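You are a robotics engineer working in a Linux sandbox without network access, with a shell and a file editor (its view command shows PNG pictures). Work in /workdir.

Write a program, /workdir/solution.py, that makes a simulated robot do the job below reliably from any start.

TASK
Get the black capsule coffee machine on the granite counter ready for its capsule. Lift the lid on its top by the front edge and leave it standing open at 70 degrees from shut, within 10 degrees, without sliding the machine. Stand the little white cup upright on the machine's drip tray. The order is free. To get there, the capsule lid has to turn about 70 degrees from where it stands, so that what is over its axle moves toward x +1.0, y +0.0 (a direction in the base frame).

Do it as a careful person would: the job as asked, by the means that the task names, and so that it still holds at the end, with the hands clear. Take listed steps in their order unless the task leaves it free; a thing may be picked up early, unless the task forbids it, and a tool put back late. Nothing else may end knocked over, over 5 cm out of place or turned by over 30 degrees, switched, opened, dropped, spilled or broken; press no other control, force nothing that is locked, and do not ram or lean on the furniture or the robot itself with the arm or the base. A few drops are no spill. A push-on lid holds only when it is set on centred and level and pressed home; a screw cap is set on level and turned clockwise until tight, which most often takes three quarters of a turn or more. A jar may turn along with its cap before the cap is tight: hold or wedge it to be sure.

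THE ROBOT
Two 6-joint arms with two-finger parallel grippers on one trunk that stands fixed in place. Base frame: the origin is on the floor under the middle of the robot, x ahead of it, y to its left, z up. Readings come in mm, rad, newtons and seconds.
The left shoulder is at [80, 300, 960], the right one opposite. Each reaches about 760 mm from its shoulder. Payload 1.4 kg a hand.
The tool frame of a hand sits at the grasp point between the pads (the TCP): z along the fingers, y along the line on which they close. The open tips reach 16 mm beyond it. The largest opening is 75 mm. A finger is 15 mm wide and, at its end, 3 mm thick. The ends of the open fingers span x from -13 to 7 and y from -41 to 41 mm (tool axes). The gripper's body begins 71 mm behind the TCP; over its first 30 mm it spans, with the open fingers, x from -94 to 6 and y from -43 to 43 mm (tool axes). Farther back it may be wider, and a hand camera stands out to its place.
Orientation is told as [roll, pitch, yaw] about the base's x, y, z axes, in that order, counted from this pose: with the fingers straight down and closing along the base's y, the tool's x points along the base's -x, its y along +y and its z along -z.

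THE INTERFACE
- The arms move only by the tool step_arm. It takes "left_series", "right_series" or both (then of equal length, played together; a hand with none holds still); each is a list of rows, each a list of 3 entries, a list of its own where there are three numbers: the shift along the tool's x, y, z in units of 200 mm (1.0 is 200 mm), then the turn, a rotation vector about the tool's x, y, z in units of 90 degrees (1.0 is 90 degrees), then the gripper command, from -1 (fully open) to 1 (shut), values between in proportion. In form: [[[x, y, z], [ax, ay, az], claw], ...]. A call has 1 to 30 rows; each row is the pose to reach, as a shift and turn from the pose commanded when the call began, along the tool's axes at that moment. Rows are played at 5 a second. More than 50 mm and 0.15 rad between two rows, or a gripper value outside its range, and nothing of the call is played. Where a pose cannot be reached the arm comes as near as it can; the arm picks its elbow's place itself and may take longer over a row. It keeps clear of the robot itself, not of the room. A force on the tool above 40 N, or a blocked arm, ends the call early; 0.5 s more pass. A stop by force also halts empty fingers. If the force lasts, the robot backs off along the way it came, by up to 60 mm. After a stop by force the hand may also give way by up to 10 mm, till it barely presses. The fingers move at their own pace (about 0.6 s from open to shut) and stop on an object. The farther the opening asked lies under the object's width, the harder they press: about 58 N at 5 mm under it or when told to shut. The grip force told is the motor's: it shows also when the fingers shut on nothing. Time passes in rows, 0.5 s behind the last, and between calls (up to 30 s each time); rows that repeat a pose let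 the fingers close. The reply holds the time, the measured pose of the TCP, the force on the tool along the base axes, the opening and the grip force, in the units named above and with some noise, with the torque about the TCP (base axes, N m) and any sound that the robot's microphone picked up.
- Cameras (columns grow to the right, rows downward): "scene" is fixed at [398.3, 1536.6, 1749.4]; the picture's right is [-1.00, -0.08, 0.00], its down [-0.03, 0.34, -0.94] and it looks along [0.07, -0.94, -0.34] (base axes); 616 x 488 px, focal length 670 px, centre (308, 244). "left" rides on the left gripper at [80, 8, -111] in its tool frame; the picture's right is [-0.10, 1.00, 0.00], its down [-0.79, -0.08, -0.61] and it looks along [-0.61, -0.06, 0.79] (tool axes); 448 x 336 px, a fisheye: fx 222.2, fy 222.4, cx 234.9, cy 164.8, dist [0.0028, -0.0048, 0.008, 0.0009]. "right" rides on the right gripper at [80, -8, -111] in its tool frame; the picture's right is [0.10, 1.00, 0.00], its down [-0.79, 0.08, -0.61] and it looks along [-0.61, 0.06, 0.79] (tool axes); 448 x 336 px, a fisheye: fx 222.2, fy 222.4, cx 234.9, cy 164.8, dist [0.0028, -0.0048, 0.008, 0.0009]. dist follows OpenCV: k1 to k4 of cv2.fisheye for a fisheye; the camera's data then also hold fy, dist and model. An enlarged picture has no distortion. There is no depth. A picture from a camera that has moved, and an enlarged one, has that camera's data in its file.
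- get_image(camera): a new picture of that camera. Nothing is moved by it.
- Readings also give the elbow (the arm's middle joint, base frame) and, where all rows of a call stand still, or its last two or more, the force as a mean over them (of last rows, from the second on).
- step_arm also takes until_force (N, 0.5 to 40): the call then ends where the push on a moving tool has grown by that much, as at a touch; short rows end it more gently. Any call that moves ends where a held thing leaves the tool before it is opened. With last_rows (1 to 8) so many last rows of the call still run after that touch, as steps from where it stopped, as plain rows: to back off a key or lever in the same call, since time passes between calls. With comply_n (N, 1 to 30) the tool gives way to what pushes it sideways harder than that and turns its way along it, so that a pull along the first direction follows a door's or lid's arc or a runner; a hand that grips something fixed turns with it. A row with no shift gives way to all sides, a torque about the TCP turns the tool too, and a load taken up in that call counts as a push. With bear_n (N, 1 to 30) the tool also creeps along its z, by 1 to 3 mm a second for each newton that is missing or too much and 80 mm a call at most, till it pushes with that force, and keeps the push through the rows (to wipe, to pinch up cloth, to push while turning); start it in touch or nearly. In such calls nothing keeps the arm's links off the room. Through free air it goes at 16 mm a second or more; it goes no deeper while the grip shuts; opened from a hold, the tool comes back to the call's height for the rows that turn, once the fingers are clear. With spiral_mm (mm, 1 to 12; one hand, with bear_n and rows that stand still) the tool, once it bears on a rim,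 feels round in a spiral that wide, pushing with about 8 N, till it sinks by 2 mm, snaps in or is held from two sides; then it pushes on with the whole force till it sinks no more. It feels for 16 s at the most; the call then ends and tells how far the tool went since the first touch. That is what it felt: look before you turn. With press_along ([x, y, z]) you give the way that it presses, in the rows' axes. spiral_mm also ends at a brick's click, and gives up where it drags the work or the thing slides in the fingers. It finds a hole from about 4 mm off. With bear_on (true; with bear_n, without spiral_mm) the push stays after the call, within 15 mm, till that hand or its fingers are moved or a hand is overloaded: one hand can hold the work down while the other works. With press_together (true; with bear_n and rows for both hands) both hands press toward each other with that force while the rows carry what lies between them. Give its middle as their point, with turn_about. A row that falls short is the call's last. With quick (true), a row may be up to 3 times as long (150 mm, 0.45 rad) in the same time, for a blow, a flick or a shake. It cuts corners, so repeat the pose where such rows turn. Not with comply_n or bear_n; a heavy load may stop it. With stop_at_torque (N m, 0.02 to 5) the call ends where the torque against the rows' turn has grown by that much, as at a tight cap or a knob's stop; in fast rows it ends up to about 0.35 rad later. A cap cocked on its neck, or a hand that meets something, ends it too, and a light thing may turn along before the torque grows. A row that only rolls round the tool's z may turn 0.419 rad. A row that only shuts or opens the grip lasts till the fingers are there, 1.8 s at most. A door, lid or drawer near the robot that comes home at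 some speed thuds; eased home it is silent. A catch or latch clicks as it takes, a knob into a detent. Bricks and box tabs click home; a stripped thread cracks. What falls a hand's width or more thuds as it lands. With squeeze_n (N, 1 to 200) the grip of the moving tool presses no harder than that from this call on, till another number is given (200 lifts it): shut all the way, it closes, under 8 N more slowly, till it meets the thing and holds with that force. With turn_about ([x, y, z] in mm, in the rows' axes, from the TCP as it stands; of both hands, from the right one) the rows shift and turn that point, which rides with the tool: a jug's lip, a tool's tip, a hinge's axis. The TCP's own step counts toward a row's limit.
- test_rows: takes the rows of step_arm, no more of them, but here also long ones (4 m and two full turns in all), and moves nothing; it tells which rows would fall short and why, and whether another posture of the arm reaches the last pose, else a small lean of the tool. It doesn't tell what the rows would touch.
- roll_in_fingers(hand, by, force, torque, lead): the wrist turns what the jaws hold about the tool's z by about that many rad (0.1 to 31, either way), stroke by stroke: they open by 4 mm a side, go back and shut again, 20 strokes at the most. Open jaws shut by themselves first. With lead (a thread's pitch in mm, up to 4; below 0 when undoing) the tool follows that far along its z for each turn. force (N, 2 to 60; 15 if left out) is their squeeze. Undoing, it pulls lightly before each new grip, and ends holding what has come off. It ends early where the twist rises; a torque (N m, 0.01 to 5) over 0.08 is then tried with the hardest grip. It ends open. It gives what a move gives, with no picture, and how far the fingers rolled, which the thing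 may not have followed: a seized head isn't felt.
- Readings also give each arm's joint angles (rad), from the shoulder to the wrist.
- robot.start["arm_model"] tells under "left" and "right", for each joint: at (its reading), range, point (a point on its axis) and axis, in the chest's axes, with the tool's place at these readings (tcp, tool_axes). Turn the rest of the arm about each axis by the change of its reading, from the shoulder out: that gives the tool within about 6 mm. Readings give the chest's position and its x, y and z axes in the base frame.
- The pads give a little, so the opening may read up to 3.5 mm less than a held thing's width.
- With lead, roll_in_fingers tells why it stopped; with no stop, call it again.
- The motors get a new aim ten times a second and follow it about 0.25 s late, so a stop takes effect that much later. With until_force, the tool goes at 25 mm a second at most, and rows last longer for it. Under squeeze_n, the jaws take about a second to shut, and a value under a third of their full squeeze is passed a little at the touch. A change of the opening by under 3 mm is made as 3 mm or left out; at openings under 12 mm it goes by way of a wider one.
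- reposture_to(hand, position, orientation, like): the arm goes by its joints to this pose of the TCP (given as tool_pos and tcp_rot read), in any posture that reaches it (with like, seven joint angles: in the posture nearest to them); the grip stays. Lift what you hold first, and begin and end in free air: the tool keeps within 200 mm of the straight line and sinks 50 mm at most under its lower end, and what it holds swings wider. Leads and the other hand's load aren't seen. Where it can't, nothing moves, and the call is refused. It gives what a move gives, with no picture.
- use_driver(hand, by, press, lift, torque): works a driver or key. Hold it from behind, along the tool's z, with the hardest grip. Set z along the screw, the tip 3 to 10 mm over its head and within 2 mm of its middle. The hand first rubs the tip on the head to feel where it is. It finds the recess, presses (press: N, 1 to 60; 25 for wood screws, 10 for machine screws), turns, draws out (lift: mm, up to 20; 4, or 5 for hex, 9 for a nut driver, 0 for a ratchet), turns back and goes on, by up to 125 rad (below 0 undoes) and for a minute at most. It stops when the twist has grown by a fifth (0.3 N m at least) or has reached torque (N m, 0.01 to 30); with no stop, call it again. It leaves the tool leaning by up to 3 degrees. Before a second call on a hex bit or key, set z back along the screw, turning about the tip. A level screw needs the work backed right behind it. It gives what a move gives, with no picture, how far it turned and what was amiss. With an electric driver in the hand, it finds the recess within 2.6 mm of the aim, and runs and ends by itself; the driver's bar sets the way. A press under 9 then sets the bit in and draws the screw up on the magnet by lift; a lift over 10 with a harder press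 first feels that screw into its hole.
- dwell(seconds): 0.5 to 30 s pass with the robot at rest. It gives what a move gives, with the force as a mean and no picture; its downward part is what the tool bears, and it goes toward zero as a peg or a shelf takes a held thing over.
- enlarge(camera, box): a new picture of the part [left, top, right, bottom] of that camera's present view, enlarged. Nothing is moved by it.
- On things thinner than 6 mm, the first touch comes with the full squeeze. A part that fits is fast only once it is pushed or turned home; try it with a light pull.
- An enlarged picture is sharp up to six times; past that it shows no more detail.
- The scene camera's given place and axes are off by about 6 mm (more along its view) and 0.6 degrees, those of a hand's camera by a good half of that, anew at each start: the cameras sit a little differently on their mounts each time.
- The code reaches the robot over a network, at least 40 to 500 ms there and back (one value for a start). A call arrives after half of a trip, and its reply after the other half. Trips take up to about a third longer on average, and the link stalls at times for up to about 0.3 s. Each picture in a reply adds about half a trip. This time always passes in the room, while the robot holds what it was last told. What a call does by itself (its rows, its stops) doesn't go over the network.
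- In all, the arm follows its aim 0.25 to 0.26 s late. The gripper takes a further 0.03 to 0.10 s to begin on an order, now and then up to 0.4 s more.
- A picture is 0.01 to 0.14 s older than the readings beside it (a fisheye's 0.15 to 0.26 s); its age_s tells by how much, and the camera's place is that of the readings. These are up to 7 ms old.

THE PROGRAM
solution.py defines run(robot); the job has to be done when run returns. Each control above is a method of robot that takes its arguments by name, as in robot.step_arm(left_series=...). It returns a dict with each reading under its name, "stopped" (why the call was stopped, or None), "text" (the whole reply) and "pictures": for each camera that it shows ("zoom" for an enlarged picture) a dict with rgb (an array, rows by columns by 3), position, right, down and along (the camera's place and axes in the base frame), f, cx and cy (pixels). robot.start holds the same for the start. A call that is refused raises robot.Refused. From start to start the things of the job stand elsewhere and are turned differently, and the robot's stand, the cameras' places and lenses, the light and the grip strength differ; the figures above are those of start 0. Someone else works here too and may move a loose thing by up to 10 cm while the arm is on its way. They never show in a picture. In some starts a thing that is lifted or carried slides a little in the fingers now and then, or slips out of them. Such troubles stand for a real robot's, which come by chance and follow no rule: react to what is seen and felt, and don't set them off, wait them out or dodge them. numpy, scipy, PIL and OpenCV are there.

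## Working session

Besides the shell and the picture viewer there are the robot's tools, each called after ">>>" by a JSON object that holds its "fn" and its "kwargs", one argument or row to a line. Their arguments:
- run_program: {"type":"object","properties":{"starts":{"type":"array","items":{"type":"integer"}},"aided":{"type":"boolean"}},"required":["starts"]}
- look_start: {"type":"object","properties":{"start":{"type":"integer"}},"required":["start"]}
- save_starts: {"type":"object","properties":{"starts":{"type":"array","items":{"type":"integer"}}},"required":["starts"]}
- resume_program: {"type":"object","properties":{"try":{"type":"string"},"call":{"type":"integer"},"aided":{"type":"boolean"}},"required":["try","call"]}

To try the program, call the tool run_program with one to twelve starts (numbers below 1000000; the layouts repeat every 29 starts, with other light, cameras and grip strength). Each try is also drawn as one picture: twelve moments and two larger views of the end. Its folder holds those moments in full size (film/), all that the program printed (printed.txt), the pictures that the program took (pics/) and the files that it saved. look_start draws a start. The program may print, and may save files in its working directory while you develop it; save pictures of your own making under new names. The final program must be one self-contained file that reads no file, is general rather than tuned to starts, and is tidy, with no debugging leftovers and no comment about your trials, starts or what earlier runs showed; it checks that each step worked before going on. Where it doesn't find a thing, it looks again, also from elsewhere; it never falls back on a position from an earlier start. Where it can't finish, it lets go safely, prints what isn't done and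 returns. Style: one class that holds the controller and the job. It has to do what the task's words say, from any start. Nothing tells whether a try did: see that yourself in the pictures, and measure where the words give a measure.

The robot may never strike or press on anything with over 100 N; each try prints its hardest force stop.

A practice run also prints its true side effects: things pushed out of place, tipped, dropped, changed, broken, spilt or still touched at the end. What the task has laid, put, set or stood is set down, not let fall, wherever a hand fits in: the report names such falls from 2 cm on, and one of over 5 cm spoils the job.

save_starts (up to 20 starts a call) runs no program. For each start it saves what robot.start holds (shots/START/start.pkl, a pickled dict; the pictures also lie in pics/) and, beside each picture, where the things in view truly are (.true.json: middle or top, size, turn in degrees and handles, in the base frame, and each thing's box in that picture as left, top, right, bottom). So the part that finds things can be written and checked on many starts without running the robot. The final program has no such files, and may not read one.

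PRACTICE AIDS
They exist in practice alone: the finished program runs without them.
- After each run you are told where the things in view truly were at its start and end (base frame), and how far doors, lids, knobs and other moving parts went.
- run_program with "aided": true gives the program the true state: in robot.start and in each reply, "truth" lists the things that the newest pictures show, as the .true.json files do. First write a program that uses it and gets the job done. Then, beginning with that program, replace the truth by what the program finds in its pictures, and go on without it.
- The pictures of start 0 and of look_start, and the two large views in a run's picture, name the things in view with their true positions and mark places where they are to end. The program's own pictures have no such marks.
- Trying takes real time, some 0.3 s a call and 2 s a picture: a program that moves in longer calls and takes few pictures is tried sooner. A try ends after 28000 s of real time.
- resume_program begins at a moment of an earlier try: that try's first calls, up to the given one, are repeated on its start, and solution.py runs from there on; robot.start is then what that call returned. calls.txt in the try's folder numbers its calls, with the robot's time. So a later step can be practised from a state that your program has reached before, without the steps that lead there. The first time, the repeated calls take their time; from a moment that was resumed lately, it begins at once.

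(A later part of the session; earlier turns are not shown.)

```bash
cd /workdir && cat src/a_geometry.py src/b_vision.py
```

```text
"""Open the capsule lid of the coffee machine and stand the cup on its drip tray.

The arms' readings are some degrees off, so every hand picture serves twice: fitting
known outlines to it locates the things and calibrates the arm that took it.
Lengths are in mm, angles in radians (degrees where said); poses are 4x4 matrices.
"""
import functools
import itertools
from collections import namedtuple

import cv2
import numpy as np
from scipy.ndimage import map_coordinates
from scipy.spatial.transform import Rotation

DEG = np.pi / 180

# The robot. Joints: swing, shoulder, elbow, wrist pitch, wrist yaw, wrist roll.
SIDE = {'left': 1, 'right': -1}
OTHER = {'left': 'right', 'right': 'left'}
UPPER_ARM, FOREARM, WRIST_LINK, FOREARM_BEND = 264.0, 252.2, 74.0, 13.7 * DEG
WRIST_TO_TCP = np.array([44.2, 0.0, 166.2])
JOINT_LOW = np.array([-140, -88, 20, -88, -88, -118]) * DEG
JOINT_HIGH = np.array([140, 118, 175, 88, 88, 118]) * DEG
FRICTION = np.array([0.22, 0.5, 0.5, 0.45, 0.3, 0.3]) * DEG
BACKLASH = np.array([0.14, 0.06, 0.03, 0.09, 0.08, 0.14]) * DEG
STIFFNESS = np.array([110, 130, 90, 17.5, 17.5, 17.5]) * 1000
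SAG_PER_MM = 0.37 * DEG / 300
TRAVEL_STEP = np.array([3, 3, 4.5, 6, 6, 7]) * DEG
DOWN = np.diag([-1.0, 1.0, -1.0])
OPEN = 75.0
# A finger's shape along the tool's z.
FINGER_THICKNESS = [-54, -48, -40, -30, -20, -12, -6, 0, 6, 12], [22.1, 19.8, 16.4, 12.2, 8.2, 5.6, 4.5, 3.5, 2.4, 1.3]
FINGER_TOP = [-34, -14, 16], [-58, -35, -10]

# The workplace.
COUNTER_TOP, COUNTER_EDGE = 915.0, 450.0

# The machine, from the foot of its tray's front edge: x to the back, z up.
# A block is (front, back, half width, bottom, top, radius of its edges).
BODY_BLOCKS = [(0, 323, 56.3, 0, 17, 3.7), (105.7, 227, 60, 0, 170.5, 11.3),
               (36.4, 155, 49.7, 135.5, 170.5, 8.2), (36.4, 227, 55.8, 169.5, 205, 6.2)]
TANK_BLOCK = (227, 323, 50, 0, 180, 10)
PLATE_BLOCK = (55.5, 160, 39.7, 207, 221.5, 5.1)
LOOP = np.array([[137.3, 36.2, 213], [81.9, 44.9, 277.6], [66.4, 21.1, 299.3], [59, 0, 307]])
LOOP_RADIUS = 5.1
HINGE = np.array([157.0, 0.0, 212.0])
TRAY_MIDDLE, TRAY_TOP = 52.0, 17.0
LID_GOAL = 70.0

# The cup.
CUP_RIM, CUP_FOOT, CUP_HEIGHT, HANDLE_REACH = 33.0, 28.5, 59.0, 58.0
CUP_TAPER = np.arctan2(CUP_RIM - CUP_FOOT, CUP_HEIGHT)
CUP_WEIGHT = np.array([0, 0, 1.8])
BEARINGS = np.arange(72) * 5 * DEG
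CARRY_HEIGHT = 14.0

# A hold on the cup. The tool's poses are from the cup's foot: for a last look, lined up, and
# grasping. The fingers come with the opening; a width in the range shows that the cup is held.
Hold = namedtuple('Hold', 'hand azimuth view entry grasp opening widths')

# What is estimated, and where it stands in the state vector. An arm has joint offsets,
# a shift of its base, a shift of its tool and a shift and turn of its camera's mount.
STATE = {'left': slice(0, 18), 'right': slice(18, 36), 'machine': slice(36, 40),
         'lid': slice(40, 41), 'cup': slice(41, 43), 'view': slice(43, 50)}
ARM_SPREAD = np.r_[np.array([0.5, 0.5, 0.5, 3, 2.5, 3]) * DEG, [3.0] * 3, [1.5] * 3,
                   [3.5] * 3, [0.3 * DEG] * 3]
VIEW_SPREAD = np.r_[[0.7] * 3, [0.12 * DEG] * 3, 0.25]
# Blur moves an edge toward its darker side: pixels outward from the true outline.
EDGE_BIAS = {'machine': -0.8, 'lid': -0.8, 'fingers': -0.3, 'cup': 0.2}


def pose(position=(0, 0, 0), turn=np.eye(3)):
    result = np.eye(4)
    result[:3, :3], result[:3, 3] = turn, position
    return result


def apply(transform, points):
    return np.asarray(points, float) @ transform[:3, :3].T + transform[:3, 3]


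def inverse(transform):
    return pose(-transform[:3, 3] @ transform[:3, :3], transform[:3, :3].T)


def rotation(vector):
    return cv2.Rodrigues(np.asarray(vector, float))[0]


def rotation_vector(matrix):
    return Rotation.from_matrix(matrix).as_rotvec()


def about_y(angle):
    c, s = np.cos(angle), np.sin(angle)
    return np.array([[c, 0, s], [0, 1, 0], [-s, 0, c]])


def about_z(angle):
    c, s = np.cos(angle), np.sin(angle)
    return np.array([[c, -s, 0], [s, c, 0], [0, 0, 1]])


def unit(vectors):
    return vectors / np.linalg.norm(vectors, axis=-1, keepdims=True)


def heading(angle):
    return np.stack([np.cos(angle), np.sin(angle), np.zeros_like(angle)], -1)


def wrap(angle):
    return (angle + np.pi) % (2 * np.pi) - np.pi


def aim(azimuth, pitch, roll=0):
    """Tool orientation, in degrees: the fingers' bearing, their dip and the roll about them."""
    return about_z(azimuth * DEG) @ about_y((pitch - 90) * DEG) @ DOWN @ about_z(roll * DEG)


def blend(start, end, share):
    turn = rotation_vector(start[:3, :3].T @ end[:3, :3])
    return pose(start[:3, 3] + share * (end[:3, 3] - start[:3, 3]), start[:3, :3] @ rotation(share * turn))


def gap(start, end):
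    """Distance and angle between two poses."""
    cosine = (np.trace(start[:3, :3].T @ end[:3, :3]) - 1) / 2
    return np.linalg.norm(end[:3, 3] - start[:3, 3]), np.arccos(np.clip(cosine, -1, 1))


def link_slopes(joints):
    upper = np.pi / 2 - joints[1]
    return np.array([upper, upper - joints[2] + FOREARM_BEND, upper - joints[2] - joints[3]])


def tool_pose(hand, joints):
    slopes, links = link_slopes(joints), np.array([UPPER_ARM, FOREARM, WRIST_LINK])
    wrist = heading(joints[0]) * (20 + links @ np.cos(slopes))
    wrist += [60, 300 * SIDE[hand], 960 + links @ np.sin(slopes)]
    turn = about_z(joints[0]) @ about_y(-slopes[2]) @ about_z(joints[4])
    turn = turn @ about_y(-np.pi / 2) @ DOWN @ about_z(joints[5])
    return pose(wrist + turn @ WRIST_TO_TCP, turn)


def joint_angles(hand, tool):
    """Inverse of tool_pose, elbow up; out of reach the elbow comes out straight."""
    wrist = apply(tool, -WRIST_TO_TCP) - [60, 300 * SIDE[hand], 960]
    swing = np.arctan2(wrist[1], wrist[0])
    turn = about_z(-swing) @ tool[:3, :3]
    yaw, slope = np.arcsin(np.clip(turn[1, 2], -1, 1)), np.arctan2(turn[2, 2], turn[0, 2])
    out = np.hypot(wrist[0], wrist[1]) - 20 - WRIST_LINK * np.cos(slope)
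    up = wrist[2] - WRIST_LINK * np.sin(slope)
    span, excess = np.hypot(out, up), UPPER_ARM ** 2 - FOREARM ** 2
    upper = np.arctan2(up, out) + np.arccos(np.clip((span + excess / span) / (2 * UPPER_ARM), -1, 1))
    fore = np.arctan2(up, out) - np.arccos(np.clip((span - excess / span) / (2 * FOREARM), -1, 1))
    roll = (about_y(-slope) @ about_z(yaw) @ about_y(-np.pi / 2) @ DOWN).T @ turn
    return np.array([swing, np.pi / 2 - upper, upper - fore + FOREARM_BEND,
                     fore - slope - FOREARM_BEND, yaw, np.arctan2(roll[1, 0], roll[0, 0])])


def sag(joints):
    """How the shoulder gives under the arm's weight, beyond its motor, as the hand reaches out."""
    reach = np.array([UPPER_ARM, FOREARM, WRIST_LINK + 80 * np.cos(joints[4])]) @ np.cos(link_slopes(joints))
    return np.array([0, SAG_PER_MM * (reach - 360), 0, 0, 0, 0])


def joint_margin(joints):
    return np.minimum(joints - JOINT_LOW, JOINT_HIGH - joints).min()


def block(front, back, half_width, bottom, top, radius):
    """A solid is a box (pose, half sizes) grown by a radius."""
    half = np.array([(back - front) / 2, half_width, (top - bottom) / 2])
    return pose([(front + back) / 2, 0, (top + bottom) / 2]), half - radius, radius


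def rod(start, end, radius):
    along = unit(end - start)
    across = unit(np.cross(along, [1, 0, 0.3]))
    half = np.array([np.linalg.norm(end - start) / 2, 0, 0])
    return pose((start + end) / 2, np.c_[along, across, np.cross(along, across)]), half, radius


BODY = [block(*sizes) for sizes in BODY_BLOCKS]
LID = [block(*PLATE_BLOCK)] + [rod(a * [1, side, 1], b * [1, side, 1], LOOP_RADIUS)
                               for side in (1, -1) for a, b in zip(LOOP, LOOP[1:])]


def lid_pose(angle):
    return pose(HINGE, about_y(angle)) @ pose(-HINGE)


def moved(transform, solids):
    return [(transform @ place, half, radius) for place, half, radius in solids]


def distance(solids, points):
    outside = [(np.abs((points - place[:3, 3]) @ place[:3, :3]) - half, radius) for place, half, radius in solids]
    return np.min([np.linalg.norm(np.maximum(part, 0), axis=-1) - radius for part, radius in outside], 0)


def hand_parts(width):
    """Corners of the two fingers and of the gripper's body, in the tool frame."""
    profile = [(7, 16, 3), (-13, 16, 3), (7, -12, 6), (-33, -12, 6), (7, -35, 15), (-58, -34, 15),
               (7, -58, 24), (-93, -45, 20), (-93, -70, 20)]
    fingers = [np.array([[x, side * (width / 2 + y), z] for x, z, thick in profile for y in (0, thick)])
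               for side in (1, -1)]
    return fingers + [np.array(list(itertools.product((-100, -46, 8), (-50, 0, 50), (-65, -120))), float)]


def hand_points(hand, width):
    camera = np.array(list(itertools.product((45, 73, 99), (-13, 13), (-131, -105)))) + [0, 8 * SIDE[hand], 0]
    return np.vstack(hand_parts(width) + [camera])


def cup_points(bearing):
    """Points on the cup's rim, foot and handle, from the middle of its foot."""
    ring = heading(BEARINGS[::6])
    handle = heading(bearing) * [[48], [HANDLE_REACH], [48]] + [[0, 0, 15], [0, 0, 33], [0, 0, 52]]
    return np.vstack([ring * CUP_RIM + [0, 0, CUP_HEIGHT], ring * CUP_FOOT, handle])


def side_hold(hand, azimuth):
    """Both fingers on the outside, nearly level: low enough to go in under the machine's head."""
    tools = [pose([-62, 0, 92], aim(0, 36)), pose([-58, 0, 46], aim(0, 12)), pose([-5, 0, 33], aim(0, 12))]
    return Hold(hand, azimuth, *(pose(turn=about_z(azimuth * DEG)) @ tool for tool in tools), OPEN, (54, 70))


def rim_hold(hand, azimuth, pitch, side):
    """The left or right wall pinched from above: steep enough to reach far over the counter."""
    turn = rotation([-side * CUP_TAPER, 0, 0]) @ aim(0, pitch)
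    tools = [pose([x, 28 * side, CUP_HEIGHT + z], turn) for x, z in ((-22, 42), (-10, 26), (-1.5, -6))]
    return Hold(hand, azimuth, *(pose(turn=about_z(azimuth * DEG)) @ tool for tool in tools), 34, (1.5, 15))


def angle_between(first, second):
    return np.abs((first - second + 180) % 360 - 180)


def camera_pose(picture):
    return pose(picture['position'], np.c_[picture['right'], picture['down'], picture['along']])


def project(picture, points):
    """Pixels of points given in the frame of a fisheye camera."""
    x, y, z = np.moveaxis(points, -1, 0)
    radius = np.hypot(x, y) + 1e-9
    angle = np.arctan2(radius, z)
    scale = angle * np.polyval(np.r_[picture['dist'][::-1], 1], angle ** 2) / radius
    return np.stack([picture['cx'] + picture['f'] * scale * x, picture['cy'] + picture['fy'] * scale * y], -1)


def sample(image, pixels, order=1):
    return map_coordinates(image, [pixels[..., 1] - 0.5, pixels[..., 0] - 0.5], order=order, mode='nearest')


def blur(image, sigma):
    return cv2.GaussianBlur(image.astype(np.float32), (0, 0), sigma)


def widen(maps, width):
    """Edge maps that also answer some pixels away from an edge."""
    kernel = np.ones((2 * width - 1,) * 2, np.uint8)
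    return np.array([blur(cv2.dilate(layer, kernel), 0.6 * width) for layer in maps])


def look_up(maps, directions, pixels):
    columns, rows = np.moveaxis(np.clip(pixels, 0, np.array(maps.shape[:0:-1]) - 1).astype(int), -1, 0)
    return maps[directions, rows, columns]


def fill_hull(mask, pixels):
    cv2.fillConvexPoly(mask, cv2.convexHull(np.clip(pixels, -2000, 2000).astype(np.int32)), 1)


def blind_mask(picture, tool_to_camera, parts):
    """Pixels that show the given parts of the hand or lie outside the lens's circle."""
    rows, columns = np.indices(picture['rgb'].shape[:2])
    mask = (np.hypot(columns - picture['cx'], rows - picture['cy']) > 1.045 * picture['f']).astype(np.uint8)
    for corners in parts:
        edges = np.linspace(corners[:, None], corners[None], 5).reshape(-1, 3)
        fill_hull(mask, project(picture, apply(tool_to_camera, edges)))
    mask = cv2.dilate(mask, np.ones((9, 9), np.uint8))
    mask[[0, 1, 2, -3, -2, -1]] = mask[:, [0, 1, 2, -3, -2, -1]] = 1
    return mask


def solid_outline(solids, everything, eye):
    """Points where the solids stand out against the room, and their outward directions."""
    points, normals = [], []
    for place, half, radius in solids:
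        local_eye = apply(inverse(place), eye)
        for axis, first, second, side in itertools.product(range(3), (1, -1), (1, -1), (1, -1)):
            across = [(axis + 1) % 3, (axis + 2) % 3]
            corner = half[across] * [first, second]
            sight = local_eye[across] - corner
            lean = min(1.0, radius / np.linalg.norm(sight))
            normal = lean * unit(sight) + side * np.sqrt(1 - lean ** 2) * unit(sight)[::-1] * [-1, 1]
            if half[axis] < 1 or min(normal * [first, second]) < 0:
                continue
            count = max(2, int(half[axis] / 2.5))
            line, outward = np.zeros((2, count, 3))
            line[:, axis] = half[axis] * ((2 * np.arange(count) + 1) / count - 1)
            line[:, across], outward[:, across] = corner + radius * normal, normal
            points.append(apply(place, line))
            normals.append(outward @ place[:3, :3].T)
    points, normals = np.vstack(points), np.vstack(normals)
    rays = unit(points + 3 * normals - eye)
    travelled, nearest = np.zeros(len(rays)), np.full(len(rays), np.inf)
    for _ in range(45):
        free = distance(everything, eye + rays * travelled[:, None])
        nearest = np.minimum(nearest, free)
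        travelled += np.clip(free, 4, 200)
    return points[nearest > 1], normals[nearest > 1]


def cup_outline(eye):
    """Outline of the cup's body for eyes (..., 3) given from the middle of its foot."""
    eye = eye[..., None, :]
    bearing = np.arctan2(eye[..., 1], eye[..., 0])
    half = np.arccos(np.minimum(1, CUP_RIM / np.hypot(eye[..., 0], eye[..., 1])))
    sweep, rise = np.linspace(-0.92, 0.92, 15), np.tile(np.linspace(0.12, 0.9, 9), 2)
    rim = np.where(eye[..., 2] > CUP_HEIGHT, np.pi + sweep * (np.pi - half), sweep * half)
    angles = bearing + np.concatenate([rim, sweep * half, np.repeat([1, -1], 9) * half], -1)
    height = np.r_[np.ones(15), np.zeros(15), rise][:, None]
    points = heading(angles) * (CUP_FOOT + height * (CUP_RIM - CUP_FOOT)) + height * [0, 0, CUP_HEIGHT]
    tangents = heading(angles + np.pi / 2)
    tangents[..., 30:, :] = [0, 0, 1]
    normals = unit(np.cross(tangents, points - eye))
    return points, normals * np.sign((normals * (points - [0, 0, CUP_HEIGHT / 2])).sum(-1))[..., None]


def finger_outline(width):
    """Outline of the open fingers as their camera sees it, in the tool frame."""
    points, normals = [], []
    for side in (1, -1):
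        for z in np.arange(-52, 9, 3.0):
            points.append([7, side * (width / 2 + np.interp(z, *FINGER_THICKNESS)), z])
            normals.append([0, side, 0.3])
        for z in np.arange(-20, 13, 3.0):
            points.append([np.interp(z, *FINGER_TOP), side * width / 2, z])
            normals.append([0, -side, 0])
    return np.array(points), unit(np.array(normals))


def shades(rgb, thing):
    """Two pictures in which the thing is darker than its ground.

    The first, for the place of an edge, is linear; in the second a step of one is a full edge.
    """
    if thing == 'cup':
        blue = blur(rgb[:, :, 2], 0.7)
        return -blue, -np.log(blue + 25) / 0.4
    grey = blur(rgb.mean(2), 0.7)
    level = np.log(grey + 25)
    return grey, np.minimum(level, np.percentile(level, 70) - (0 if thing == 'fingers' else 0.15)) / 0.6


def edge_maps(level):
    """How strongly the level rises in each of twelve directions."""
    level = blur(level, 1.0)
    shifted = [cv2.warpAffine(level, np.c_[np.eye(2), 2 * heading(k * np.pi / 6)[:2]], level.shape[::-1],
                              borderMode=cv2.BORDER_REPLICATE) for k in range(12)]
    return np.array([np.clip(shifted[(k + 6) % 12] - shifted[k], 0, 1) for k in range(12)])


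def direction_index(normals):
    return np.round(np.arctan2(normals[..., 1], normals[..., 0]) / (np.pi / 6)).astype(int) % 12


def find_edges(linear, level, pixels, normals, reach):
    """Offset along each normal to the best edge within reach, and that edge's strength."""
    steps = np.arange(-reach, reach + 0.01, 0.25)
    probes = pixels[:, None] + steps[:, None] * normals[:, None]
    rise = sample(level, probes + normals[:, None]) - sample(level, probes - normals[:, None])
    best = (rise * np.exp(-0.5 * (steps / reach) ** 2)).argmax(1)
    around = steps[best][:, None] + np.arange(-2.5, 2.51, 0.25)
    profile = sample(linear, pixels[:, None] + around[..., None] * normals[:, None])
    weight = np.maximum(np.diff(profile), 0) ** 2 + 1e-9
    return (weight * (around[:, 1:] - 0.125)).sum(1) / weight.sum(1), rise[np.arange(len(best)), best]


def search_outline(picture, maps, blind, points, modes, directions, generator):
    """Mix of the outline's modes of error (each one sigma) that lays it best on the edges."""
    pixels = project(picture, points)
    doubt = np.sqrt(((project(picture, points + modes) - pixels) ** 2).sum((0, 2)).mean())
    widths = [width for width in (6, 5, 4, 3, 2, 2, 1, 1) if width < doubt + 1.5]
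    trials = generator.normal(size=(int(np.clip(400 * doubt, 600, 5000)), len(modes))) * 1.3
    for width in widths:
        wide = widen(maps, width)
        wide[:, blind > 0] = 0.3
        spots = project(picture, (points + np.tensordot(trials, modes, 1)).astype(np.float32))
        scores = look_up(wide, directions, spots).mean(1) - 0.002 * (trials ** 2).sum(1)
        best = trials[np.argsort(-scores)[:40]]
        parent, plus, minus = best[generator.integers(0, [[20], [40], [40]], (3, 1000))]
        noise = generator.normal(size=parent.shape) * min(0.3, 0.6 * width / doubt)
        trials = np.r_[best, parent + 0.5 * (plus - minus) + noise]
    return best[0], scores.max()


def unlike_granite(rgb, counter_pixels):
    """How much less warm, how much brighter in blue and how much smoother than the counter each pixel is."""
    colour = np.log(blur(rgb, 0.8) + 10)
    grey = colour.mean(2)
    grain = np.log(np.sqrt(blur((grey - blur(grey, 2.0)) ** 2, 1.5)) + 0.003)
    return [layer - np.median(sample(layer, counter_pixels))
            for layer in (colour[:, :, 2] - colour[:, :, 0], colour[:, :, 2], -grain)]
```

```bash
cd /workdir && cat src/c_core.py src/d_motion.py
```

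```text
class HandCaught(Exception):
    """A hand cannot be got clear, so nothing more may be moved."""


class CoffeeJob:
    """Controller and job."""

    def __init__(self, robot):
        self.robot = robot
        self.readings = dict(robot.start)
        self.generator = np.random.default_rng(0)
        self.command = {hand: self.motor_pose(hand) for hand in SIDE}
        self.home = {hand: self.motors(hand) for hand in SIDE}
        self.slack = {hand: np.zeros(6) for hand in SIDE}
        self.opening = {hand: OPEN for hand in SIDE}
        self.state, self.covariance = np.zeros(50), np.zeros((50, 50))
        for hand in SIDE:
            self.assume(hand, np.zeros(18), ARM_SPREAD)
        self.mount = {hand: inverse(self.motor_pose(hand)) @ camera_pose(robot.start['pictures'][hand])
                      for hand in SIDE}
        self.known = set()
        self.capsule = None
        self.cup_level = 0.0
        self.grasp = pose()
        self.handle_votes = np.zeros(len(BEARINGS))
        self.setbacks = 0

    # ---- What is known

    def assume(self, name, value, spread):
        """Forget what was known about one part of the state and start afresh."""
        part = STATE[name]
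        self.state[part] = value
        self.covariance[part, :] = self.covariance[:, part] = 0
        self.covariance[part, part] = np.diag(np.square(spread))

    def doubt(self, name, spread):
        """Allow for a thing having moved by about so much."""
        self.covariance[STATE[name], STATE[name]] += np.diag(np.square(spread))

    def frame(self, name, state=None):
        """Pose of the machine, its lid or the cup's foot."""
        state = self.state if state is None else state
        x, y, z, yaw = state[STATE['machine']]
        if name == 'cup':
            return pose([*state[STATE['cup']], z + self.cup_level])
        machine = pose([x, y, z], about_z(yaw))
        return machine @ lid_pose(*state[STATE['lid']]) if name == 'lid' else machine

    def motor_pose(self, hand):
        turn = Rotation.from_euler('xyz', self.readings[hand + '_tcp_rot']).as_matrix()
        return pose(self.readings[hand + '_tool_pos'], turn @ DOWN)

    def width(self, hand):
        return self.readings[hand + '_width']

    def motors(self, hand):
        return joint_angles(hand, self.motor_pose(hand))

    def joints(self, hand):
        return self.motors(hand) - self.slack[hand] * BACKLASH

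    def base_shift(self, hand, errors):
        """The readings are nearly right at the home pose, whatever the joints' offsets."""
        home = self.home[hand]
        return errors[6:9] + (tool_pose(hand, home) - tool_pose(hand, home + errors[:6]))[:3, 3]

    def true_pose(self, hand, joints=None, state=None):
        errors = (self.state if state is None else state)[STATE[hand]]
        joints = self.joints(hand) if joints is None else joints
        tool = tool_pose(hand, joints + errors[:6] + sag(joints))
        return pose(self.base_shift(hand, errors)) @ tool @ pose(errors[9:12])

    def joints_for(self, hand, tool):
        errors = self.state[STATE[hand]]
        joints = joint_angles(hand, pose(-self.base_shift(hand, errors)) @ tool @ pose(-errors[9:12])) - errors[:6]
        return joints - sag(joints)

    # ---- Seeing

    def take_picture(self, hand):
        picture = self.robot.get_image(camera=hand)['pictures'][hand]
        motors = joint_angles(hand, camera_pose(picture) @ inverse(self.mount[hand]))
        self.assume('view', np.zeros(7), VIEW_SPREAD)
        return dict(picture, hand=hand, joints=motors - self.slack[hand] * BACKLASH, width=self.width(hand))

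    def to_camera(self, picture, name, state):
        """Transform from the frame of a thing, of the fingers or of the room to the picture's camera."""
        errors, jitter = state[STATE[picture['hand']]], state[STATE['view']]
        mount = self.mount[picture['hand']] @ pose(errors[12:15], rotation(errors[15:18]))
        if name == 'fingers':
            return inverse(mount)
        tool = self.true_pose(picture['hand'], picture['joints'], state) @ pose(jitter[:3], rotation(jitter[3:6]))
        return inverse(tool @ mount) @ (pose() if name == 'room' else self.frame(name, state))

    def blind(self, picture, thing):
        parts = hand_parts(picture['width'])[2 if thing == 'fingers' else 0:]
        return blind_mask(picture, self.to_camera(picture, 'fingers', self.state), parts)

    def outline(self, picture, thing, state):
        """A thing's outline in the camera's frame: points, their slopes by the state, pixel normals."""
        def eye(name):
            return inverse(self.to_camera(picture, name, state))[:3, 3]

        if thing in ('machine', 'lid'):
            lid = lid_pose(*state[STATE['lid']])
            pieces = {'machine': solid_outline(BODY, BODY + moved(lid, LID), eye('machine')),
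                      'lid': solid_outline(LID, LID + moved(inverse(lid), BODY), eye('lid'))}
        else:
            pieces = {thing: cup_outline(eye('cup')) if thing == 'cup' else finger_outline(picture['width'])}

        def placed(values, outward=0.0):
            return np.vstack([apply(self.to_camera(picture, name, values), points + outward * normals)
                              for name, (points, normals) in pieces.items()])

        points = placed(state)
        slopes = np.array([placed(state + 1e-5 * step) - points for step in np.eye(len(state))]) / 1e-5
        return points, slopes, unit(project(picture, placed(state, 0.5)) - project(picture, points))

    def search(self, picture, thing, maps, blind):
        """State, within the present doubt, at which the thing's outline meets most edges."""
        points, slopes, normals = self.outline(picture, thing, self.state)
        directions = direction_index(normals)
        spots = np.c_[project(picture, points) // (2 if thing in ('cup', 'fingers') else 7), directions // 2]
        kept = np.unique(spots, axis=0, return_index=True)[1]
        values, vectors = np.linalg.eigh(self.covariance)
        root = vectors * np.sqrt(np.maximum(values, 0))
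        mixes = root @ np.linalg.svd(root.T @ slopes.reshape(len(root), -1), full_matrices=False)[0][:, :7]
        modes = np.tensordot(mixes.T, slopes[:, kept], 1)
        mix, score = search_outline(picture, maps, blind, points[kept], modes, directions[kept], self.generator)
        return self.state + mixes @ mix, score

    def sight(self, picture, thing, guesses=()):
        """Fit a thing's outline to a picture and, if it fits, learn from it.

        Guesses (part of the state, value, spread) are tried in place of what is known.
        Returns the share of the outline that lies on edges, or zero if the fit is rejected.
        """
        linear, level = shades(picture['rgb'], thing)
        maps, blind = edge_maps(level), self.blind(picture, thing)
        before = self.state.copy(), self.covariance.copy()
        found = []
        for guess in guesses or [None]:
            if guess:
                self.assume(*guess)
            found.append((*self.search(picture, thing, maps, blind), self.state.copy(), self.covariance.copy()))
        state, _, prior, covariance = max(found, key=lambda entry: entry[1])
        for reach in (4, 3, 2, 2):
            points, slopes, normals = self.outline(picture, thing, state)
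            pixels = project(picture, points)
            seen = sample(blind, pixels, 0) == 0
            if seen.sum() < 0.25 * len(seen):
                self.state, self.covariance = before
                return 0.0
            offsets, strength = find_edges(linear, level, pixels[seen], normals[seen], reach)
            design = ((project(picture, points + 1e-5 * slopes) - pixels) * normals).sum(-1).T[seen] / 1e-5
            design[:, -1] = 1
            wanted = offsets - EDGE_BIAS[thing] - state[-1] + design @ (state - prior)
            for _ in range(5):
                misses = wanted - design @ (state - prior)
                weight = np.clip(strength - 0.15, 0, 0.6) / (1 + (misses / (0.35 * reach)) ** 2)
                gain = np.eye(len(state)) + covariance @ design.T @ (design * weight[:, None])
                posterior = np.linalg.solve(gain, covariance)
                state = prior + posterior @ design.T @ (weight * wanted)
        tolerance = np.maximum(1.0, 1.3 * picture['f'] / np.linalg.norm(points[seen], axis=1))
        fits = (np.abs(misses) < tolerance) & (strength > 0.25)
        if thing == 'lid':
            fits = fits[design[:, STATE['lid']].any(1)]
        share = fits.sum() / max(len(fits), 20)
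        if share < (0.6 if thing == 'cup' else 0.5):
            self.state, self.covariance = before
            return 0.0
        self.state, self.covariance = state, (posterior + posterior.T) / 2
        return share

    def surface_cues(self, picture):
        counter = np.mgrid[COUNTER_EDGE + 20:750:10, -350:350:10, COUNTER_TOP:COUNTER_TOP + 1].reshape(3, -1).T
        pixels = project(picture, apply(self.to_camera(picture, 'room', self.state), counter))
        return unlike_granite(picture['rgb'], pixels[sample(self.blind(picture, 'cup'), pixels, 0) == 0])

    def standing_places(self):
        """Grid of the places where a cup's foot can stand: on the counter or on the tray."""
        machine = self.frame('machine')
        feet = np.mgrid[COUNTER_EDGE + 10:800:4, -480:560:4, :1].reshape(3, -1).T + [0, 0, machine[2, 3]]
        x, y, _ = apply(inverse(machine), feet).T
        on_tray = (x > 0) & (x < BODY_BLOCKS[1][0] - 20) & (np.abs(y) < BODY_BLOCKS[0][2])
        feet[on_tray, 2] += TRAY_TOP
        return feet[on_tray | (distance(moved(machine, BODY), feet) > 15)]

    def cup_scores(self, picture, feet):
        """How much the picture looks like a smooth white cup standing at each of the places, from 0 to 1."""
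        to_camera = self.to_camera(picture, 'room', self.state)
        eyes = inverse(to_camera)[:3, 3] - feet
        points, normals = cup_outline(eyes)
        facing = np.arctan2(eyes[:, 1:2], eyes[:, :1]) + np.repeat(np.linspace(-0.85, 0.85, 6), 3)
        front = heading(facing) * (CUP_FOOT + CUP_RIM) / 2 + np.tile([14, 28, 42], 6)[:, None] * [0, 0, 1]
        edge, inside, wall = (project(picture, apply(to_camera, feet[:, None] + part))
                              for part in (points, points - 8 * normals, front))
        maps = widen(edge_maps(shades(picture['rgb'], 'cup')[1]), 2) * (self.blind(picture, 'cup') == 0)
        tint, blue, smooth = self.surface_cues(picture)
        china = np.minimum(np.clip((smooth - 0.1) / 0.6, 0, 1) + np.clip((tint - 0.05) / 0.3, 0, 1), 1)
        china *= np.clip((blue + 0.1) / 0.25, 0, 1)
        return look_up(maps, direction_index(edge - inside), edge).mean(1) * sample(china, wall).mean(1)

    def find_cup(self, picture):
        """Look for the standing cup all over a picture; if it is there, learn its place and its handle's."""
        feet, former_level = self.standing_places(), self.cup_level
        unmoved = (np.linalg.norm(feet - self.frame('cup')[:3, 3], axis=1) < 10) & ('cup' in self.known)
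        scores = self.cup_scores(picture, feet) + 0.1 * unmoved
        for _ in range(3):
            best = scores.argmax()
            if scores[best] < 0.45:
                break
            self.cup_level = feet[best, 2] - self.frame('machine')[2, 3]
            self.doubt('cup', [1.5, 1.5])
            stayed = unmoved[best] and self.sight(picture, 'cup')
            if stayed or self.sight(picture, 'cup', [('cup', feet[best, :2], [5, 5])]):
                if not unmoved[best]:
                    self.handle_votes[:] = 0
                self.known.add('cup')
                self.vote_on_handle(picture)
                return True
            scores[np.linalg.norm(feet - feet[best], axis=1) < 30] = 0
        self.cup_level = former_level
        return False

    def cup_stands_at(self, picture, foot):
        """Whether the cup is still at a place; where it is too faint to be fitted, a rough likeness will do."""
        if self.find_cup(picture):
            return np.linalg.norm(self.frame('cup')[:3, 3] - foot) < 10
        return self.cup_scores(picture, foot + 4 * heading(BEARINGS[::9])).max() > 0.3

    def cup_sunk_by(self, picture):
        """How far the held cup has slid down in the fingers: its wall is plain down to the edge of its foot."""
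        to_camera = self.to_camera(picture, 'fingers', self.state) @ inverse(self.grasp)
        x, y, _ = inverse(to_camera)[:3, 3]
        depths = np.arange(-10.0, 40)
        arcs = heading(np.arctan2(y, x) + np.linspace(-1, 1, 21)) * CUP_FOOT - depths[:, None, None] * [0, 0, 1]
        shade = sample(shades(picture['rgb'], 'cup')[1], project(picture, apply(to_camera, arcs)))
        steps = np.median(np.abs(shade[3:] - shade[:-3]), 1)
        return depths[3:][np.argmax(steps > min(0.35, 0.6 * steps.max()))] + 1

    def vote_on_handle(self, picture):
        """Add the picture's evidence for each bearing of the handle."""
        to_camera = self.to_camera(picture, 'cup', self.state)
        points, normals = cup_outline(inverse(to_camera)[:3, 3])
        hidden = self.blind(picture, 'cup')
        fill_hull(hidden, project(picture, apply(to_camera, points + 2 * normals)))
        tint, blue, _ = self.surface_cues(picture)
        pale = np.clip(np.minimum((tint - 0.15) / 0.1, (blue - 0.12) / 0.15), -1, 1)
        arc = np.linspace(-2.1, 2.1, 15)[:, None]

        def ring(radius):
            spots = heading(BEARINGS)[:, None] * (39 + radius * np.cos(arc))
            spots = project(picture, apply(to_camera, spots + [0, 0, 1] * (33.5 + radius * np.sin(arc))))
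            return sample(pale, spots), sample(hidden, spots, 0) == 0

        (handle, seen), (beyond, _) = ring(15), ring(23)
        self.handle_votes += (seen * (handle - 0.5 * np.maximum(beyond, 0))).sum(1)

    def handle(self):
        """Bearing of the cup's handle, and by how many votes it leads any other."""
        votes = (np.roll(self.handle_votes, 1) + 2 * self.handle_votes + np.roll(self.handle_votes, -1)) / 4
        bearing = BEARINGS[votes.argmax()]
        return bearing, votes.max() - votes[np.abs(wrap(BEARINGS - bearing)) > 30 * DEG].max()

    def find_capsule(self, picture):
        """Note where a gold capsule stands on the counter, if one is in view, to keep clear of it."""
        tint = self.surface_cues(picture)[0]
        gold = (tint < -0.55) & (picture['rgb'][:, :, 0] > 70) & (self.blind(picture, 'cup') == 0)
        places = np.mgrid[COUNTER_EDGE + 20:800:4, -450:450:4].reshape(2, -1).T
        body = np.array(list(itertools.product((-9, 0, 9), (-9, 0, 9), (6, 14, 22))))
        points = np.c_[places, np.full(len(places), COUNTER_TOP)][:, None] + body
        pixels = project(picture, apply(self.to_camera(picture, 'room', self.state), points))
        scores = sample(blur(gold, 1.5), pixels).mean(1)
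        if scores.max() > (0.45 if self.capsule is None else 0.65):
            self.capsule = places[scores > 0.95 * scores.max()].mean(0)

    # ---- Moving

    def obstacles(self, with_cup=True, with_counter=True):
        solids = [block(COUNTER_EDGE, 1500, 1500, 0, COUNTER_TOP, 0)] if with_counter else []
        if 'machine' in self.known:
            solids += moved(self.frame('machine'), BODY + [block(*TANK_BLOCK)]) + moved(self.frame('lid'), LID)
        if self.capsule is not None:
            solids.append((pose([*self.capsule, COUNTER_TOP]), np.array([0, 0, 12]), 20))
        if with_cup and 'cup' in self.known:
            solids.append((self.frame('cup') @ pose([0, 0, 25]), np.array([22, 22, 13]), 25))
        return solids

    def send(self, hand, commands, **options):
        """Play commanded poses as rows; False if the robot cut the call short."""
        poses = []
        for start, end in zip([self.command[hand]] + commands, commands):
            count = int(max(np.array(gap(start, end)) / [40, 0.13])) + 1
            poses += [blend(start, end, (k + 1) / count) for k in range(count)]
        for batch in (poses[first:first + 30] for first in range(0, len(poses), 30)):
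            steps = [inverse(self.command[hand]) @ goal for goal in batch]
            rows = [[list(step[:3, 3] / 200), list(rotation_vector(step[:3, :3]) / (np.pi / 2)),
                     1 - 2 * self.opening[hand] / OPEN] for step in steps]
            before = self.motors(hand)
            reply = self.robot.step_arm(**{hand + '_series': rows}, **options)
            self.readings.update(reply)
            self.slack[hand] = np.clip(self.slack[hand] + (self.motors(hand) - before) / (0.3 * DEG), -1, 1)
            if reply['stopped'] or 'out of reach' in reply['text']:
                print(f'The {hand} arm stopped early:', reply['stopped'] or 'out of reach')
                self.relax(hand)
                return False
            self.command[hand] = batch[-1]
        return True

    def relax(self, hand):
        """Command the very pose that the arm is in: it stops pushing, and its command is known again."""
        self.command[hand] = self.motor_pose(hand)
        position, turn, joints = (self.readings[hand + key] for key in ('_tool_pos', '_tcp_rot', '_joint angles'))
        self.readings.update(self.robot.reposture_to(hand=hand, position=position, orientation=turn, like=joints))

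    def grip(self, hand, opening, rows=1):
        self.opening[hand] = opening
        return self.send(hand, [self.command[hand]] * rows)

    def follow(self, hand, path, force=(0, 0, 0)):
        """Run through joint goals, leading each joint by its friction and by the force to exert."""
        tip = tool_pose(hand, path[-1])[:3, 3]
        levers = np.array([tool_pose(hand, path[-1] + 1e-4 * step)[:3, 3] - tip for step in np.eye(6)]) / 1e-4
        load = levers @ force / STIFFNESS
        lead = joint_angles(hand, self.command[hand]) - self.motors(hand) - load
        commands = []
        for former, goal in zip([self.joints(hand)] + path, path):
            way = np.sign(goal - former) * (np.abs(goal - former) > 0.05 * DEG)
            lead = np.where(way, way * np.clip(way * lead, 0.75 * FRICTION, 2.5 * FRICTION),
                            np.clip(lead, -0.6 * FRICTION, 0.6 * FRICTION))
            commands.append(tool_pose(hand, goal + lead + load + np.where(way, way, self.slack[hand]) * BACKLASH))
        return self.send(hand, commands)

    def slide(self, hand, goal, force=(0, 0, 0), tolerance=None, stride=40, lag=20):
        """Move on a straight line, in strides that each make up for the one before.

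        Returns how far from the goal the tool came to rest (infinite if it was stopped or held back).
        """
        start = self.true_pose(hand)
        length, angle = gap(start, goal)
        count = int(max(length / 8, angle / 0.04)) + 1
        path = [self.joints_for(hand, blend(start, goal, (k + 1) / count)) for k in range(count)]
        for part in np.array_split(np.array(path), int(np.ceil(8 * count / stride))):
            if not self.follow(hand, list(part), force):
                return np.inf
            short = (self.true_pose(hand, part[-1]) - self.true_pose(hand))[:3, 3]
            miss = np.linalg.norm(short)
            if miss > 20 or short @ (goal - start)[:3, 3] > lag * length:
                self.relax(hand)
                return np.inf
        for _ in range(4):
            if tolerance is None or miss < tolerance:
                break
            if not self.follow(hand, path[-1:], force):
                return np.inf
            miss = gap(self.true_pose(hand), goal)[0]
        return miss

    def draw_back(self, hand, length):
        """Pull the fingers straight out of the work; no other move is safe until they are out."""
        goal = self.true_pose(hand) @ pose([0, 0, -length])
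        for _ in range(3):
            if self.slide(hand, goal, tolerance=10) < 15:
                return
            self.grip(hand, self.opening[hand] / 2, rows=2)
        raise HandCaught(f'the {hand} hand is caught')

    def clearance(self, hand, tools, solids, opening):
        points = hand_points(hand, opening)
        return np.array([distance(solids, apply(tool, points)).min() for tool in tools])

    def room(self, hand, tools, solids, opening):
        """Least margin that the poses leave: to the solids in mm, or to a joint's limit in degrees."""
        joints = min(joint_margin(self.joints_for(hand, tool)) for tool in tools) / DEG
        return joints if joints < 0 else min(joints, self.clearance(hand, tools, solids, opening).min())

    def travel(self, hand, goal):
        """Go through free air, by way of a detour if the direct way is not clear."""
        start, solids, routes = self.true_pose(hand), self.obstacles(), []
        back, up = pose([-50, 0, 15]), pose([-30, 0, 70])
        for stops in ([], [back @ start], [back @ goal], [up @ start], [up @ goal], [back @ start, back @ goal],
                      [up @ start, up @ goal], [up @ start, self.park_pose(hand), up @ goal]):
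            corners = [self.joints_for(hand, tool) for tool in [start] + stops + [goal]]
            if all(joint_margin(corner) > 0 for corner in corners[1:]):
                path = [joints for a, b in zip(corners, corners[1:]) for joints
                        in np.linspace(a, b, int(np.abs((b - a) / TRAVEL_STEP).max()) + 2)[1:]]
                tools = [start] + [self.true_pose(hand, joints) for joints in path]
                free = self.clearance(hand, tools, solids, max(self.width(hand), self.opening[hand]))
                routes.append((min(0, free.min() - min(25, free[0] - 2, free[-1] - 2)), path))
        if not routes:
            return False
        shortfall, path = max(routes, key=lambda route: route[0])
        return shortfall > -15 and self.follow(hand, path + path[-1:])

    def park_pose(self, hand):
        return pose([COUNTER_EDGE - 60, 350 * SIDE[hand], COUNTER_TOP + 190], aim(0, 10))

    def park(self, hand):
        goal = self.park_pose(hand)
        if gap(self.true_pose(hand), goal)[0] > 30 and not self.travel(hand, goal):
            self.slide(hand, self.true_pose(hand) @ pose([0, 0, -50]))
            self.travel(hand, goal)

    def at_machine(self, position, azimuth, pitch, roll=0):
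        return self.frame('machine') @ pose(position, aim(azimuth, pitch, roll))

    def look(self, hand, tool, margin=1):
        """Take a picture from a pose, with the fingers shut for a wider view; None if it is out of reach."""
        if self.room(hand, [tool], self.obstacles(), 0) < margin:
            return None
        self.park(OTHER[hand])
        self.opening[hand] = 0.0
        return self.take_picture(hand) if self.travel(hand, tool) else None

    def look_at_machine(self, hand, tool):
        picture = self.look(hand, tool)
        return picture is not None and self.sight_machine(picture)

    def sight_machine(self, picture):
        """Fit the machine; if that fails, fit it again in case it has been pushed."""
        place = self.state[STATE['machine']].copy()
        return bool(self.sight(picture, 'machine')
                    or self.sight(picture, 'machine', [('machine', place, [30, 30, 2, 6 * DEG])]))
```

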